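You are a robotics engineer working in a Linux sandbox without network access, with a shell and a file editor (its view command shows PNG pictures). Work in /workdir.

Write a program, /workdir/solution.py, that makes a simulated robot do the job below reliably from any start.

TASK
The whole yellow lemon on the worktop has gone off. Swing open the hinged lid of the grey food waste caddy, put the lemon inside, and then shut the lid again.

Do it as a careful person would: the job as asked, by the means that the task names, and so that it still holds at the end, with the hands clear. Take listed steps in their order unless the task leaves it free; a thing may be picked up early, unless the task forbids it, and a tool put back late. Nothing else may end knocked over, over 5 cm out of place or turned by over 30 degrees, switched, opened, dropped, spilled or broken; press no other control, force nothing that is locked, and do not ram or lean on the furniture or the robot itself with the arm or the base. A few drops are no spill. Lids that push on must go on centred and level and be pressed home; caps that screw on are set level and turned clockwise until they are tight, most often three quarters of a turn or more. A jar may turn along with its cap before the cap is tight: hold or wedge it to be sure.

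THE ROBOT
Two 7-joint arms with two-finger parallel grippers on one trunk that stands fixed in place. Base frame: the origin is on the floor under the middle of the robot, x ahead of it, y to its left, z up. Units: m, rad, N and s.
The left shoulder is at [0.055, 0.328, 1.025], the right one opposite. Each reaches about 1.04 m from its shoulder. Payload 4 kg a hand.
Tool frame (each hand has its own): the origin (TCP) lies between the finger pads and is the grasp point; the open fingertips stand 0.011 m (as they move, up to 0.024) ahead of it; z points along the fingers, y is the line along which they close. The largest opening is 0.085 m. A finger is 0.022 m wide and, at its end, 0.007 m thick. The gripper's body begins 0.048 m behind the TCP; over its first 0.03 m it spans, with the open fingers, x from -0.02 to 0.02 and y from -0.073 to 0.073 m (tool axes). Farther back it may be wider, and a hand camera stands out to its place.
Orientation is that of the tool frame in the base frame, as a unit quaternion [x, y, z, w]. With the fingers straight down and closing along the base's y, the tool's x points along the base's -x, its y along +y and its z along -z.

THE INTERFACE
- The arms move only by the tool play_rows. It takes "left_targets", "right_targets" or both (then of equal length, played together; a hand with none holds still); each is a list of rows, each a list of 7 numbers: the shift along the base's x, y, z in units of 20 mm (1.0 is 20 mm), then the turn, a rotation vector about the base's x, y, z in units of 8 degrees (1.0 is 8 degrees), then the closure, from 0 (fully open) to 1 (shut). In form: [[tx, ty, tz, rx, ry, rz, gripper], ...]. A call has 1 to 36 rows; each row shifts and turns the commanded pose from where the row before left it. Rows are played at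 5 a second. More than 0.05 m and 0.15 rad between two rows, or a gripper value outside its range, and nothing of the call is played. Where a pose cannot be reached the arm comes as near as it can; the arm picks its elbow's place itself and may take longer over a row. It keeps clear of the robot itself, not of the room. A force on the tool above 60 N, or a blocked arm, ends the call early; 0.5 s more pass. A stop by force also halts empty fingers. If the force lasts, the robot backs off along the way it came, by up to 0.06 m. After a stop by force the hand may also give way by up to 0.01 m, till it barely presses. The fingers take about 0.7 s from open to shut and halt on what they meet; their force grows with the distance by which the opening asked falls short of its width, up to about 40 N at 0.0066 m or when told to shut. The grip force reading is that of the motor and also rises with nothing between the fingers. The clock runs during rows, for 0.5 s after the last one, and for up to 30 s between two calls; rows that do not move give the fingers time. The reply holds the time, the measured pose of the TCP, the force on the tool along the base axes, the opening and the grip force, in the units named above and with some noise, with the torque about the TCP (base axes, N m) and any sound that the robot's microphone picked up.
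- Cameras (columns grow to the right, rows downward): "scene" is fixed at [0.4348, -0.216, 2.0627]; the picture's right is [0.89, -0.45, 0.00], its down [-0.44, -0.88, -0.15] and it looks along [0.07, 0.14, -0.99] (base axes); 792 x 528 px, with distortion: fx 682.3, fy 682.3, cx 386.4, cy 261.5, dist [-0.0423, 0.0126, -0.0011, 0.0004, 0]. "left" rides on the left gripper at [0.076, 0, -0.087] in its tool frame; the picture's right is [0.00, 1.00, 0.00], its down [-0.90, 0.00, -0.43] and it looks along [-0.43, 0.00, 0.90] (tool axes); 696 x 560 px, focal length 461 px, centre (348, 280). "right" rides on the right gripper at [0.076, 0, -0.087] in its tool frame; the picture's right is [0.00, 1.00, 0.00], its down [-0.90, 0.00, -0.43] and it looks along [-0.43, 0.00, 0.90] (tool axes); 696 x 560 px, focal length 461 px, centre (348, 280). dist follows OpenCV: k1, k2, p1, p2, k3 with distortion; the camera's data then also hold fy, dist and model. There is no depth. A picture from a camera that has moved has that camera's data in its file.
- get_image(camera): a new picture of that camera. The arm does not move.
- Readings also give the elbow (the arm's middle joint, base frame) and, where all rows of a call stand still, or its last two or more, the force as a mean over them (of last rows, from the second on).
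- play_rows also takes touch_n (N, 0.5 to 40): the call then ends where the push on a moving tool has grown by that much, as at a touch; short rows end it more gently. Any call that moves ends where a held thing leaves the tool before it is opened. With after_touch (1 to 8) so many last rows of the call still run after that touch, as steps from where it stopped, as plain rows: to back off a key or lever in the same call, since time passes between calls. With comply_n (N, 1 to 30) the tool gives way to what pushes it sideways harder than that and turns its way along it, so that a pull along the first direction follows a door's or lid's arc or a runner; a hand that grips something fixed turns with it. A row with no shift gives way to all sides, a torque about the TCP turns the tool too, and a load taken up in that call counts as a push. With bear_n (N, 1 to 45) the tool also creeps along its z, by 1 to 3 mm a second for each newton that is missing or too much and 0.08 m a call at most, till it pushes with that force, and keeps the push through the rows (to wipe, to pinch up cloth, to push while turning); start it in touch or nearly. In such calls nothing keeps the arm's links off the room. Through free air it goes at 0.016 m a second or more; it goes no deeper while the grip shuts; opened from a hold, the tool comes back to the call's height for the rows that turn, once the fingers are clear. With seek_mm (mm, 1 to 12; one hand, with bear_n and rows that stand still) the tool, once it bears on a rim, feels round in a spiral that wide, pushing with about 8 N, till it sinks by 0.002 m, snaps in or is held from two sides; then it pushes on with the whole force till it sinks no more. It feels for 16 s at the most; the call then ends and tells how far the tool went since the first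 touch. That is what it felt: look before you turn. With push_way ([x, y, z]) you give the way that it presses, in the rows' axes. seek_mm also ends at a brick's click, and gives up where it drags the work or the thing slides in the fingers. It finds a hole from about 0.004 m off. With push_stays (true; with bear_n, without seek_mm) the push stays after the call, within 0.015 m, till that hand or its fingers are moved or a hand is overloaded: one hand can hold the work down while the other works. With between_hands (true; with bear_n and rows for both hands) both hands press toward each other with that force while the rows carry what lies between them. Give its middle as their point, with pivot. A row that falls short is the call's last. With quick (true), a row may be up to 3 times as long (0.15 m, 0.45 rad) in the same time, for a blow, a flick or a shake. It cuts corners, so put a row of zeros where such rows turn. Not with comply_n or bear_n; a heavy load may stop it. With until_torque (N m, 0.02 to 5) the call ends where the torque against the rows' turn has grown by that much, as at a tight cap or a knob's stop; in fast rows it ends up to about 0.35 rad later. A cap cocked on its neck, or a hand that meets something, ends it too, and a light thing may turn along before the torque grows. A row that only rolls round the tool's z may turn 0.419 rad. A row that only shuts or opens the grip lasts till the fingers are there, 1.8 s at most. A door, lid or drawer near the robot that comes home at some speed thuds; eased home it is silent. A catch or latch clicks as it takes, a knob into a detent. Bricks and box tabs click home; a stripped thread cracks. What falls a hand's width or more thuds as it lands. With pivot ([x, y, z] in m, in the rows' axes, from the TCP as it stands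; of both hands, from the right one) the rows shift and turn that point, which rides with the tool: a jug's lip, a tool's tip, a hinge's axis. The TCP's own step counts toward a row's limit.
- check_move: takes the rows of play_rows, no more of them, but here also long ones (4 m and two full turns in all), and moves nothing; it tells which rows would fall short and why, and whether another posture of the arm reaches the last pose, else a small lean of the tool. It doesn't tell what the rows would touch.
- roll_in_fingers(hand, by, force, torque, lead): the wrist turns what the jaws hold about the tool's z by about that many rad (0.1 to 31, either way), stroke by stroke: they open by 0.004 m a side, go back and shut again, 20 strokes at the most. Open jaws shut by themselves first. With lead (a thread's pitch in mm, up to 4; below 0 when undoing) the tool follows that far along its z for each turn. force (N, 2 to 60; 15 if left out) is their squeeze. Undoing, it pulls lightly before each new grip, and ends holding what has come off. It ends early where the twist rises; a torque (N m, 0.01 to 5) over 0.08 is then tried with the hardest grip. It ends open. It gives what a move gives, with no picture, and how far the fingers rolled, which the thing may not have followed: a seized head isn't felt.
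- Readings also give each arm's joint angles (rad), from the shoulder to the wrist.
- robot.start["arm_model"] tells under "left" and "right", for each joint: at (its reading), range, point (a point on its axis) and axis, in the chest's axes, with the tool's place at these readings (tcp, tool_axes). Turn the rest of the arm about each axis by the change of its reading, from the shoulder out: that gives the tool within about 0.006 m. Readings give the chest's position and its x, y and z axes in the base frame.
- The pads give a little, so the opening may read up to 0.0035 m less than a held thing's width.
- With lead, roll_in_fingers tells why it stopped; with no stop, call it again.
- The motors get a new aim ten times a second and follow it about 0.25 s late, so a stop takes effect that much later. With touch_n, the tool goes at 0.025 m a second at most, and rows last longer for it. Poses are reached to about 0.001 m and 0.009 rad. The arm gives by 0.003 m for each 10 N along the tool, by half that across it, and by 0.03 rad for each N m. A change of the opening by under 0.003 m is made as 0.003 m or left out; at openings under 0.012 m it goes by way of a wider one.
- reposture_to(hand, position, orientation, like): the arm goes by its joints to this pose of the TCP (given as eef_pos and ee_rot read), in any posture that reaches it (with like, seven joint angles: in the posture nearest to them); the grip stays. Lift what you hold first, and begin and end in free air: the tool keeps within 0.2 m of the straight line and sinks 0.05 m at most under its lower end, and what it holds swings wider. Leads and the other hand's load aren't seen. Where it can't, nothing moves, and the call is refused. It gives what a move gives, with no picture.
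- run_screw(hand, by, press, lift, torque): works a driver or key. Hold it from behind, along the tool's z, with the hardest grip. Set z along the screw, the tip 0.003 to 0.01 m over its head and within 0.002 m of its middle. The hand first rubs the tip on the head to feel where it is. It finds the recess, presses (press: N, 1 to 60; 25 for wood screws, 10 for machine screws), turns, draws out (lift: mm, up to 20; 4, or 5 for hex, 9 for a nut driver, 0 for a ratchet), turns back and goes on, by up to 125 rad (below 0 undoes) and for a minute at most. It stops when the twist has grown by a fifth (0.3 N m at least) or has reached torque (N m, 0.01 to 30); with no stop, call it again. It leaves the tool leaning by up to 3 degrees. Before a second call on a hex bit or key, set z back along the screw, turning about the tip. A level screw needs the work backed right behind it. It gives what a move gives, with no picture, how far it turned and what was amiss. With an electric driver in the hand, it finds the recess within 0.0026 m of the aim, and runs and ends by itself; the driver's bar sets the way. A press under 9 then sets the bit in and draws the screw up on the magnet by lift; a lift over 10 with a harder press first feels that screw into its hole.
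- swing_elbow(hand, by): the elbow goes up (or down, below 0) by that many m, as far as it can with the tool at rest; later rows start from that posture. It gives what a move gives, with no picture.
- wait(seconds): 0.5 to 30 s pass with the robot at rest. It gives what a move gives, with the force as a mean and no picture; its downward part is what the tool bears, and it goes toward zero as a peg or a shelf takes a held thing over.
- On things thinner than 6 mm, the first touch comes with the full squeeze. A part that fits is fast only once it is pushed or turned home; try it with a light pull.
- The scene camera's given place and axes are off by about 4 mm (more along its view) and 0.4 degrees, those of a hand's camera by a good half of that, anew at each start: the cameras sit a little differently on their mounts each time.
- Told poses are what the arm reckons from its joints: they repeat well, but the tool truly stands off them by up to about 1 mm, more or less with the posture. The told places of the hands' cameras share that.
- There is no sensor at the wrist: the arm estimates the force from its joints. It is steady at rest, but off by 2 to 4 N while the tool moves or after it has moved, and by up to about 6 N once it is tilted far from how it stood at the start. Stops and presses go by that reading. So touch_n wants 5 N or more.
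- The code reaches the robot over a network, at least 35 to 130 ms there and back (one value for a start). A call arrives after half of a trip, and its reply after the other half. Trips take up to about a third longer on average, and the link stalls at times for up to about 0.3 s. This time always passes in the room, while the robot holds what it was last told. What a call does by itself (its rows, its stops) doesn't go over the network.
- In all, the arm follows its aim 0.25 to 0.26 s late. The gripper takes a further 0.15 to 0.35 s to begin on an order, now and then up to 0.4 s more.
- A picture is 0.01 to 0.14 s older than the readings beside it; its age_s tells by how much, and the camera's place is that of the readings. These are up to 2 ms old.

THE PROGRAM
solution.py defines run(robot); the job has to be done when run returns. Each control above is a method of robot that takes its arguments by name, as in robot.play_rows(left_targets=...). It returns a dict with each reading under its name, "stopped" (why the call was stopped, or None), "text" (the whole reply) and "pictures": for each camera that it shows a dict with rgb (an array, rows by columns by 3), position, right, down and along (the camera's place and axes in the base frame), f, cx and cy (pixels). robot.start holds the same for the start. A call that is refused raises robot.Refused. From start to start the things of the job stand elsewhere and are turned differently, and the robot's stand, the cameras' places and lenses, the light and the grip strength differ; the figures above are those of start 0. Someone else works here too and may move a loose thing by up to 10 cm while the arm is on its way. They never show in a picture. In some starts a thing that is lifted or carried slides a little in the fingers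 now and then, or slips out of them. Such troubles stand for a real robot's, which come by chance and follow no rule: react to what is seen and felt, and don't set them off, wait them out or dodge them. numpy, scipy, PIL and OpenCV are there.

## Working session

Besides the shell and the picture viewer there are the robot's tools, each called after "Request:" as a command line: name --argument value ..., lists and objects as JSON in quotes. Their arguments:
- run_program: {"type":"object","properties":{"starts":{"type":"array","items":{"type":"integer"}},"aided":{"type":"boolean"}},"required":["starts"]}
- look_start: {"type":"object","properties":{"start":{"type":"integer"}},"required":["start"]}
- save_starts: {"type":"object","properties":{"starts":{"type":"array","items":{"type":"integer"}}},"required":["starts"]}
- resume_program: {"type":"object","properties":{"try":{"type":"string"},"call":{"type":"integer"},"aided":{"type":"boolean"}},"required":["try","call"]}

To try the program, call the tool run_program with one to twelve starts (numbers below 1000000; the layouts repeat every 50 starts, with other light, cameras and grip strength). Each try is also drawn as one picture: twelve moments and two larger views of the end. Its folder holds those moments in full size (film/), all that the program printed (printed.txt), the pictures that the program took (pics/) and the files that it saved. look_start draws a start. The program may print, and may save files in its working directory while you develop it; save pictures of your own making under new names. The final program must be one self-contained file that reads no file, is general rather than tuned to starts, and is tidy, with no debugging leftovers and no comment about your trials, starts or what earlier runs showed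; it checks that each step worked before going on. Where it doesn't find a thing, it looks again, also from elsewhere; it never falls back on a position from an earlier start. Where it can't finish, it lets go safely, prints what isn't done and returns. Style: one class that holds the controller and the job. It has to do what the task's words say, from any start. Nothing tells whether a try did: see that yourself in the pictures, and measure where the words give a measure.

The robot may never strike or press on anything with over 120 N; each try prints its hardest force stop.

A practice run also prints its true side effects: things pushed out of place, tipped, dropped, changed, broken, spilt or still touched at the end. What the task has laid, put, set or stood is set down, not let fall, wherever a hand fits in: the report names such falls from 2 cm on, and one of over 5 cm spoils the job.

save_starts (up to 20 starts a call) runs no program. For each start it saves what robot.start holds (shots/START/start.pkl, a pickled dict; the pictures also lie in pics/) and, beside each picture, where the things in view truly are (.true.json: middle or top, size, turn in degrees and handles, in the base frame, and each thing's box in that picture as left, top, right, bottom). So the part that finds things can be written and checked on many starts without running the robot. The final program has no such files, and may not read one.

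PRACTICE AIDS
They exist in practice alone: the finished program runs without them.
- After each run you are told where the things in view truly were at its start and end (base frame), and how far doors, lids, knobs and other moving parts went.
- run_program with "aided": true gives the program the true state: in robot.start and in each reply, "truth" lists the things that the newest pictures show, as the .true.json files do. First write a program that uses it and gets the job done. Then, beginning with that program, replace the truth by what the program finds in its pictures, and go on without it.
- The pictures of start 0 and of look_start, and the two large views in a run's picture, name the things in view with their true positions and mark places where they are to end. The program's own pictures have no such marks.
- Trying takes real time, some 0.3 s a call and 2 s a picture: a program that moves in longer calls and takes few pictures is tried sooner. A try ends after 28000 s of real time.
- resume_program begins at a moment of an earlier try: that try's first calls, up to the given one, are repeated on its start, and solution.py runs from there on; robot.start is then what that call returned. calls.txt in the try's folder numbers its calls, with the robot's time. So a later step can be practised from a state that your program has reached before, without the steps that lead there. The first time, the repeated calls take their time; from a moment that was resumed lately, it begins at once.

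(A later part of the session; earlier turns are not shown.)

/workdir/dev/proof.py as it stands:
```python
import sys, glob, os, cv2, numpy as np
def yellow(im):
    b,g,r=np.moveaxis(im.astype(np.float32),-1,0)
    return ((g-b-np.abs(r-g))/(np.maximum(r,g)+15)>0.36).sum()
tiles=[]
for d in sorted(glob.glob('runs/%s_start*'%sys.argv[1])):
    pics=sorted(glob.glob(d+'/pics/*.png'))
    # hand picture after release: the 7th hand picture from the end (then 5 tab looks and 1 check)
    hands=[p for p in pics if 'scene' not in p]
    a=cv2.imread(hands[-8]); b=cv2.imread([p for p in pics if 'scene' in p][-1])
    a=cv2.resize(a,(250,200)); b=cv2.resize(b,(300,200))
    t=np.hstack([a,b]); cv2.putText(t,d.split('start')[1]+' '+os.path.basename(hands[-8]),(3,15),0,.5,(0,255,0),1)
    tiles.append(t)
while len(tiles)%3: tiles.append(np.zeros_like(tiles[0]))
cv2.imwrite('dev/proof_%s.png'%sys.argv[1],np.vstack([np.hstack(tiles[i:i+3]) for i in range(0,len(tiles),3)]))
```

Request:
run_program --starts '[718,719,721,722,724,725,729,732,733,735,736,737]'

```text
start 718: the program ran to its end; ended at 205 s after 79 calls; force stops 0; side effects: none; picture: runs/062_start718/film.png
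truly, at the start (base frame, m): food waste caddy lid middle [0.609, -0.198, 1.095], turned to -0.0 degrees (shut 0.0, open 108.0); lemon middle [0.714, 0.091, 0.928]; food waste caddy middle [0.609, -0.197, 0.994], turned 15.0 degrees; food waste caddy handle middle [0.584, -0.107, 1.053], turned to -94.0 degrees (shut -94.0, open 94.0)
truly, at the end (base frame, m): food waste caddy lid middle [0.603, -0.198, 1.095], turned to -0.0 degrees (shut 0.0, open 108.0); lemon middle [0.639, -0.202, 0.932]; food waste caddy middle [0.602, -0.197, 0.994], turned 14.0 degrees
truly, parts that move: food waste caddy lid turns from 0 (shut) to 108 (open) degrees: -0 at the start, -0 to 108 on the way, -0 at the end; food waste caddy handle turns from -94 (shut) to 94 (open) degrees: -94 at the start, -94 to -94 on the way, -94 at the end; tap spout turns from -29 (shut) to 75 (open) degrees: -29.3 at the start, -29.3 to -29.3 on the way, -29.3 at the end; strainer knob slides from 0 (shut) to 4 (open) mm: 0 at the start, 0 to 0 on the way, 0 at the end; tap temperature collar turns from 0 (shut) to 80 (open) degrees: 0 at the start, 0 to 0 on the way, 0 at the end; tap lever turns from 0 (shut) to 24 (open) degrees: 0 at the start, 0 to 0 on the way, 0 at the end
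Done: the lemon lies in the caddy and the lid is shut.

start 719: the program ran to its end; ended at 171 s after 71 calls; force stops 0; side effects: none; picture: runs/062_start719/film.png
truly, at the start (base frame, m): food waste caddy lid middle [0.58, -0.259, 1.095], turned to -0.0 degrees (shut 0.0, open 108.0); lemon middle [0.506, 0.17, 0.928]; food waste caddy middle [0.58, -0.258, 0.994], turned 16.0 degrees; food waste caddy handle middle [0.554, -0.168, 1.053], turned to -94.0 degrees (shut -94.0, open 94.0)
truly, at the end (base frame, m): food waste caddy lid middle [0.576, -0.259, 1.095], turned to -0.0 degrees (shut 0.0, open 108.0); lemon middle [0.566, -0.25, 0.932]; food waste caddy middle [0.576, -0.258, 0.994], turned 15.0 degrees
truly, parts that move: food waste caddy lid turns from 0 (shut) to 108 (open) degrees: -0 at the start, -0 to 108 on the way, -0 at the end; food waste caddy handle turns from -94 (shut) to 94 (open) degrees: -94 at the start, -94 to -94 on the way, -94 at the end
Done: the lemon lies in the caddy and the lid is shut.

start 721: the program ran to its end; ended at 160 s after 68 calls; force stops 0; side effects: none; picture: runs/062_start721/film.png
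truly, at the start (base frame, m): food waste caddy lid middle [0.641, -0.155, 1.095], turned to -0.0 degrees (shut 0.0, open 108.0); lemon middle [0.689, 0.331, 0.928]; food waste caddy middle [0.64, -0.154, 0.994], turned 48.0 degrees; food waste caddy handle middle [0.571, -0.091, 1.053], turned to -94.0 degrees (shut -94.0, open 94.0)
truly, at the end (base frame, m): food waste caddy lid middle [0.64, -0.152, 1.095], turned to -0.0 degrees (shut 0.0, open 108.0); lemon middle [0.615, -0.178, 0.932]
truly, parts that move: food waste caddy lid turns from 0 (shut) to 108 (open) degrees: -0 at the start, -0 to 108 on the way, -0 at the end; food waste caddy handle turns from -94 (shut) to 94 (open) degrees: -94 at the start, -94 to -94 on the way, -94 at the end; spray rocker turns from 12 (shut) to 0 (open) degrees: 0 at the start, 0 to 0 on the way, 0 at the end; spray head slides from 0 (shut) to 150 (open) mm: -0 at the start, -0 to -0 on the way, -0 at the end; pause button slides from 3 (shut) to 0 (open) mm: -0 at the start, -0 to -0 on the way, -0 at the end; strainer knob slides from 0 (shut) to 4 (open) mm: 0 at the start, 0 to 0 on the way, 0 at the end
Done: the lemon lies in the caddy and the lid is shut.

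start 722: the program ran to its end; ended at 235 s after 90 calls; force stops 0; side effects: none; picture: runs/062_start722/film.png
truly, at the start (base frame, m): food waste caddy lid middle [0.605, 0.013, 1.095], turned to -0.0 degrees (shut 0.0, open 108.0); lemon middle [0.537, 0.389, 0.928]; food waste caddy middle [0.606, 0.013, 0.994], turned -109.0 degrees
truly, at the end (base frame, m): food waste caddy lid middle [0.595, 0.064, 1.095], turned to -0.0 degrees (shut 0.0, open 108.0); lemon middle [0.604, 0.066, 0.932]; food waste caddy middle [0.596, 0.064, 0.994], turned -113.0 degrees
truly, parts that move: food waste caddy lid turns from 0 (shut) to 108 (open) degrees: -0 at the start, -0 to 108 on the way, -0 at the end; food waste caddy handle turns from -94 (shut) to 94 (open) degrees: -94 at the start, -94 to -94 on the way, -94 at the end; spray rocker turns from 12 (shut) to 0 (open) degrees: 0 at the start, 0 to 0 on the way, 0 at the end; pause button slides from 3 (shut) to 0 (open) mm: -0 at the start, -0 to -0 on the way, -0 at the end; spray head slides from 0 (shut) to 150 (open) mm: -0 at the start, -0 to -0 on the way, -0 at the end; tap spout turns from -29 (shut) to 75 (open) degrees: -29.3 at the start, -29.3 to -29.3 on the way, -29.3 at the end
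Done: the lemon lies in the caddy and the lid is shut.

start 724: the program ran to its end; ended at 179 s after 71 calls; force stops 0; side effects: none; picture: runs/062_start724/film.png
truly, at the start (base frame, m): food waste caddy lid middle [0.661, -0.238, 1.095], turned to -0.0 degrees (shut 0.0, open 108.0); lemon middle [0.666, 0.405, 0.928]; food waste caddy middle [0.662, -0.237, 0.994], turned -39.0 degrees; food waste caddy handle middle [0.721, -0.164, 1.053], turned to -94.0 degrees (shut -94.0, open 94.0)
truly, at the end (base frame, m): food waste caddy lid middle [0.662, -0.233, 1.095], turned to -0.0 degrees (shut 0.0, open 108.0); lemon middle [0.697, -0.275, 0.932]; food waste caddy middle [0.663, -0.232, 0.994], turned -41.0 degrees
truly, parts that move: food waste caddy lid turns from 0 (shut) to 108 (open) degrees: -0 at the start, -0 to 108 on the way, -0 at the end; food waste caddy handle turns from -94 (shut) to 94 (open) degrees: -94 at the start, -94 to -94 on the way, -94 at the end; toaster browning dial turns from 0 (shut) to 250 (open) degrees: 100 at the start, 100 to 100 on the way, 100 at the end
Done: the lemon lies in the caddy and the lid is shut.

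start 725: the program ran to its end; ended at 158 s after 68 calls; force stops 0; side effects: none; picture: runs/062_start725/film.png
truly, at the start (base frame, m): food waste caddy lid middle [0.562, -0.266, 1.095], turned to -0.0 degrees (shut 0.0, open 108.0); lemon middle [0.535, 0.058, 0.928]; food waste caddy middle [0.561, -0.266, 0.994], turned 114.0 degrees; food waste caddy handle middle [0.475, -0.304, 1.053], turned to -94.0 degrees (shut -94.0, open 94.0)
truly, at the end (base frame, m): food waste caddy lid middle [0.56, -0.268, 1.095], turned to -0.0 degrees (shut 0.0, open 108.0); lemon middle [0.568, -0.248, 0.932]; food waste caddy middle [0.559, -0.268, 0.994], turned 114.0 degrees
truly, parts that move: food waste caddy lid turns from 0 (shut) to 108 (open) degrees: -0 at the start, -0 to 108 on the way, -0 at the end; food waste caddy handle turns from -94 (shut) to 94 (open) degrees: -94 at the start, -94 to -94 on the way, -94 at the end; spray head slides from 0 (shut) to 150 (open) mm: -0 at the start, -0 to -0 on the way, -0 at the end; spray rocker turns from 12 (shut) to 0 (open) degrees: 0 at the start, 0 to 0 on the way, 0 at the end; pause button slides from 3 (shut) to 0 (open) mm: -0 at the start, -0 to -0 on the way, -0 at the end
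Done: the lemon lies in the caddy and the lid is shut.

start 729: the program ran to its end; ended at 173 s after 71 calls; force stops 0; side effects: none; picture: runs/062_start729/film.png
truly, at the start (base frame, m): food waste caddy lid middle [0.664, -0.31, 1.095], turned to -0.0 degrees (shut 0.0, open 108.0); lemon middle [0.582, 0.191, 0.928]; food waste caddy middle [0.665, -0.31, 0.994], turned -112.0 degrees; food waste caddy handle middle [0.752, -0.346, 1.053], turned to -94.0 degrees (shut -94.0, open 94.0)
truly, at the end (base frame, m): food waste caddy lid middle [0.666, -0.313, 1.095], turned to -0.0 degrees (shut 0.0, open 108.0); lemon middle [0.667, -0.287, 0.932]; food waste caddy middle [0.667, -0.313, 0.994], turned -113.0 degrees
truly, parts that move: food waste caddy lid turns from 0 (shut) to 108 (open) degrees: -0 at the start, -0 to 108 on the way, -0 at the end; food waste caddy handle turns from -94 (shut) to 94 (open) degrees: -94 at the start, -94 to -94 on the way, -94 at the end
Done: the lemon lies in the caddy and the lid is shut.

start 732: the program ran to its end; ended at 171 s after 69 calls; force stops 0; side effects: none; picture: runs/062_start732/film.png
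truly, at the start (base frame, m): food waste caddy lid middle [0.667, -0.011, 1.095], turned to -0.0 degrees (shut 0.0, open 108.0); lemon middle [0.57, 0.232, 0.928]; food waste caddy middle [0.667, -0.012, 0.994], turned -161.0 degrees; food waste caddy handle middle [0.697, -0.101, 1.053], turned to -94.0 degrees (shut -94.0, open 94.0)
truly, at the end (base frame, m): food waste caddy lid middle [0.667, -0.013, 1.095], turned to -0.0 degrees (shut 0.0, open 108.0); food waste caddy middle [0.668, -0.014, 0.994], turned -161.0 degrees
truly, parts that move: food waste caddy lid turns from 0 (shut) to 108 (open) degrees: -0 at the start, -0 to 108 on the way, -0 at the end; food waste caddy handle turns from -94 (shut) to 94 (open) degrees: -94 at the start, -94 to -94 on the way, -94 at the end; spray rocker turns from 12 (shut) to 0 (open) degrees: 0 at the start, 0 to 0 on the way, 0 at the end; pause button slides from 3 (shut) to 0 (open) mm: -0 at the start, -0 to -0 on the way, -0 at the end; spray head slides from 0 (shut) to 150 (open) mm: -0 at the start, -0 to -0 on the way, -0 at the end; tap spout turns from -29 (shut) to 75 (open) degrees: -29.3 at the start, -29.3 to -29.3 on the way, -29.3 at the end; strainer knob slides from 0 (shut) to 4 (open) mm: 0 at the start, 0 to 0 on the way, 0 at the end
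Done: the lemon lies in the caddy and the lid is shut.

start 733: the program ran to its end; ended at 165 s after 68 calls; force stops 0; side effects: none; picture: runs/062_start733/film.png
truly, at the start (base frame, m): food waste caddy lid middle [0.674, -0.373, 1.096], turned to -0.0 degrees (shut 0.0, open 108.0); lemon middle [0.578, 0.086, 0.928]; food waste caddy middle [0.676, -0.374, 0.995], turned -171.0 degrees; food waste caddy handle middle [0.689, -0.467, 1.054], turned to -94.0 degrees (shut -94.0, open 94.0)
truly, at the end (base frame, m): food waste caddy lid middle [0.676, -0.376, 1.096], turned to -0.0 degrees (shut 0.0, open 108.0); lemon middle [0.662, -0.38, 0.933]; food waste caddy middle [0.677, -0.377, 0.995], turned -171.0 degrees
truly, parts that move: food waste caddy lid turns from 0 (shut) to 108 (open) degrees: -0 at the start, -0 to 108 on the way, -0 at the end; food waste caddy handle turns from -94 (shut) to 94 (open) degrees: -94 at the start, -94 to -94 on the way, -94 at the end
Done: the lemon lies in the caddy and the lid is shut.

start 735: the program ran to its end; ended at 198 s after 84 calls; force stops 0; side effects: none; picture: runs/062_start735/film.png
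truly, at the start (base frame, m): food waste caddy lid middle [0.658, -0.293, 1.095], turned to -0.0 degrees (shut 0.0, open 108.0); lemon middle [0.553, 0.344, 0.928]; food waste caddy middle [0.658, -0.292, 0.994], turned -10.0 degrees; food waste caddy handle middle [0.675, -0.2, 1.053], turned to -94.0 degrees (shut -94.0, open 94.0)
truly, at the end (base frame, m): food waste caddy lid middle [0.619, -0.308, 1.095], turned to -0.0 degrees (shut 0.0, open 108.0); lemon middle [0.657, -0.326, 0.932]; food waste caddy middle [0.619, -0.307, 0.994], turned -13.0 degrees
truly, parts that move: food waste caddy lid turns from 0 (shut) to 108 (open) degrees: -0 at the start, -0 to 108 on the way, -0 at the end; food waste caddy handle turns from -94 (shut) to 94 (open) degrees: -94 at the start, -94 to -94 on the way, -94 at the end; pause button slides from 3 (shut) to 0 (open) mm: -0 at the start, -0 to -0 on the way, -0 at the end; spray rocker turns from 12 (shut) to 0 (open) degrees: 0 at the start, 0 to 0 on the way, 0 at the end; spray head slides from 0 (shut) to 150 (open) mm: -0 at the start, -0 to -0 on the way, -0 at the end
Done: the lemon lies in the caddy and the lid is shut.

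start 736: the program ran to its end; ended at 171 s after 71 calls; force stops 0; side effects: none; picture: runs/062_start736/film.png
truly, at the start (base frame, m): food waste caddy lid middle [0.672, -0.261, 1.095], turned to -0.0 degrees (shut 0.0, open 108.0); lemon middle [0.624, 0.246, 0.928]; food waste caddy middle [0.673, -0.26, 0.994], turned -45.0 degrees; food waste caddy handle middle [0.739, -0.194, 1.053], turned to -94.0 degrees (shut -94.0, open 94.0)
truly, at the end (base frame, m): food waste caddy lid middle [0.674, -0.26, 1.095], turned to -0.0 degrees (shut 0.0, open 108.0); lemon middle [0.701, -0.271, 0.932]; food waste caddy middle [0.675, -0.26, 0.994], turned -46.0 degrees
truly, parts that move: food waste caddy lid turns from 0 (shut) to 108 (open) degrees: -0 at the start, -0 to 108 on the way, -0 at the end; food waste caddy handle turns from -94 (shut) to 94 (open) degrees: -94 at the start, -94 to -94 on the way, -94 at the end; pause button slides from 3 (shut) to 0 (open) mm: -0 at the start, -0 to -0 on the way, -0 at the end; spray rocker turns from 12 (shut) to 0 (open) degrees: 0 at the start, 0 to 0 on the way, 0 at the end; spray head slides from 0 (shut) to 150 (open) mm: -0 at the start, -0 to -0 on the way, -0 at the end; tap spout turns from -29 (shut) to 75 (open) degrees: -29.3 at the start, -29.3 to -29.3 on the way, -29.3 at the end
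Done: the lemon lies in the caddy and the lid is shut.

start 737: the program ran to its end; ended at 181 s after 73 calls; force stops 0; side effects: none; picture: runs/062_start737/film.png
truly, at the start (base frame, m): food waste caddy lid middle [0.604, -0.199, 1.095], turned to -0.0 degrees (shut 0.0, open 108.0); lemon middle [0.602, 0.315, 0.928]; food waste caddy middle [0.604, -0.2, 0.994], turned 166.0 degrees; food waste caddy handle middle [0.582, -0.291, 1.053], turned to -94.0 degrees (shut -94.0, open 94.0)
truly, at the end (base frame, m): food waste caddy lid middle [0.603, -0.199, 1.095], turned to -0.0 degrees (shut 0.0, open 108.0); lemon middle [0.64, -0.219, 0.932]; food waste caddy middle [0.602, -0.2, 0.994], turned 166.0 degrees
truly, parts that move: food waste caddy lid turns from 0 (shut) to 108 (open) degrees: -0 at the start, -0 to 108 on the way, -0 at the end; food waste caddy handle turns from -94 (shut) to 94 (open) degrees: -94 at the start, -94 to -94 on the way, -94 at the end; spray rocker turns from 12 (shut) to 0 (open) degrees: 0 at the start, 0 to 0 on the way, 0 at the end; pause button slides from 3 (shut) to 0 (open) mm: -0 at the start, -0 to -0 on the way, -0 at the end; spray head slides from 0 (shut) to 150 (open) mm: -0 at the start, -0 to -0 on the way, -0 at the end
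Done: the lemon lies in the caddy and the lid is shut.
```

```bash
cd /workdir && tail -4 /tmp/kin_close.txt | cut -c1-240
```

```text
156 L20 lemon caddy [ 0.65 -0.12]  -49 lemon [0.57 0.08]   {'r hand follow<pick_lemon<bin_lemon': -3}
159 L26 lemon caddy [ 0.69 -0.22]    4 lemon [0.59 0.04]   {'l hand follow<set_down<put_in<bin_lemon': -7, 'l hand grip<set_down<put_in<bin_lemon': -7}
166 L26 lemon caddy [ 0.69 -0.22]    4 lemon [0.59 0.04]   {'l hand follow<set_down<put_in<bin_lemon': -7, 'l hand grip<set_down<put_in<bin_lemon': -7}
runs 70 not done 0 with hits 6
```

```bash
cd /workdir && python dev/proof.py 062 && python -c "
import cv2; a=cv2.imread('dev/proof_062.png'); cv2.imwrite('dev/z.png',cv2.resize(a,None,fx=.8,fy=.8,interpolation=cv2.INTER_AREA))"; cmp solution.py dev/main_v14.py && wc -l solution.py; grep -nE "open\(|truth|pickle|print\(|^import|^from|^class" solution.py; grep -niE "#.*(start |trial|run |tried|earlier)" solution.py
```

```text
1147 solution.py
2:import cv2
3:import numpy as np
4:from scipy.spatial.transform import Rotation, Slerp
463:class CaddyJob:
1138:            print("Done: the lemon lies in the caddy and the lid is shut.")
1140:            print(f"Not done: {', '.join(name for name, _ in steps)} ({trouble}).")
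```

View /workdir/dev/z.png

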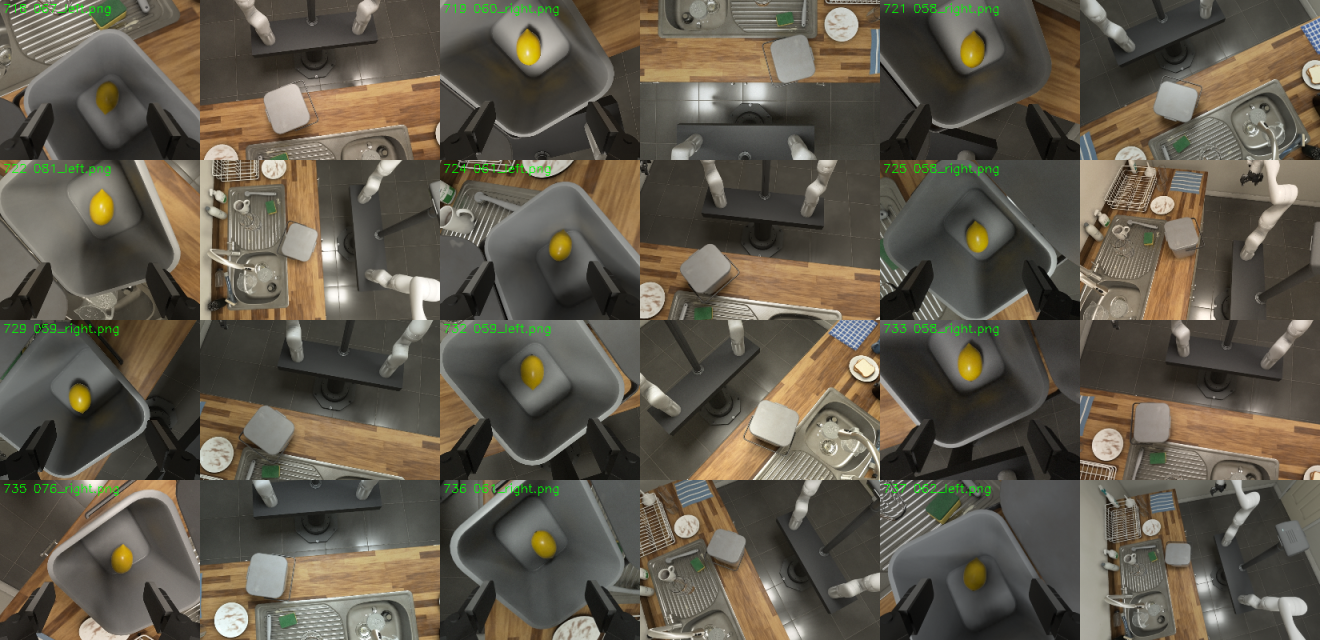

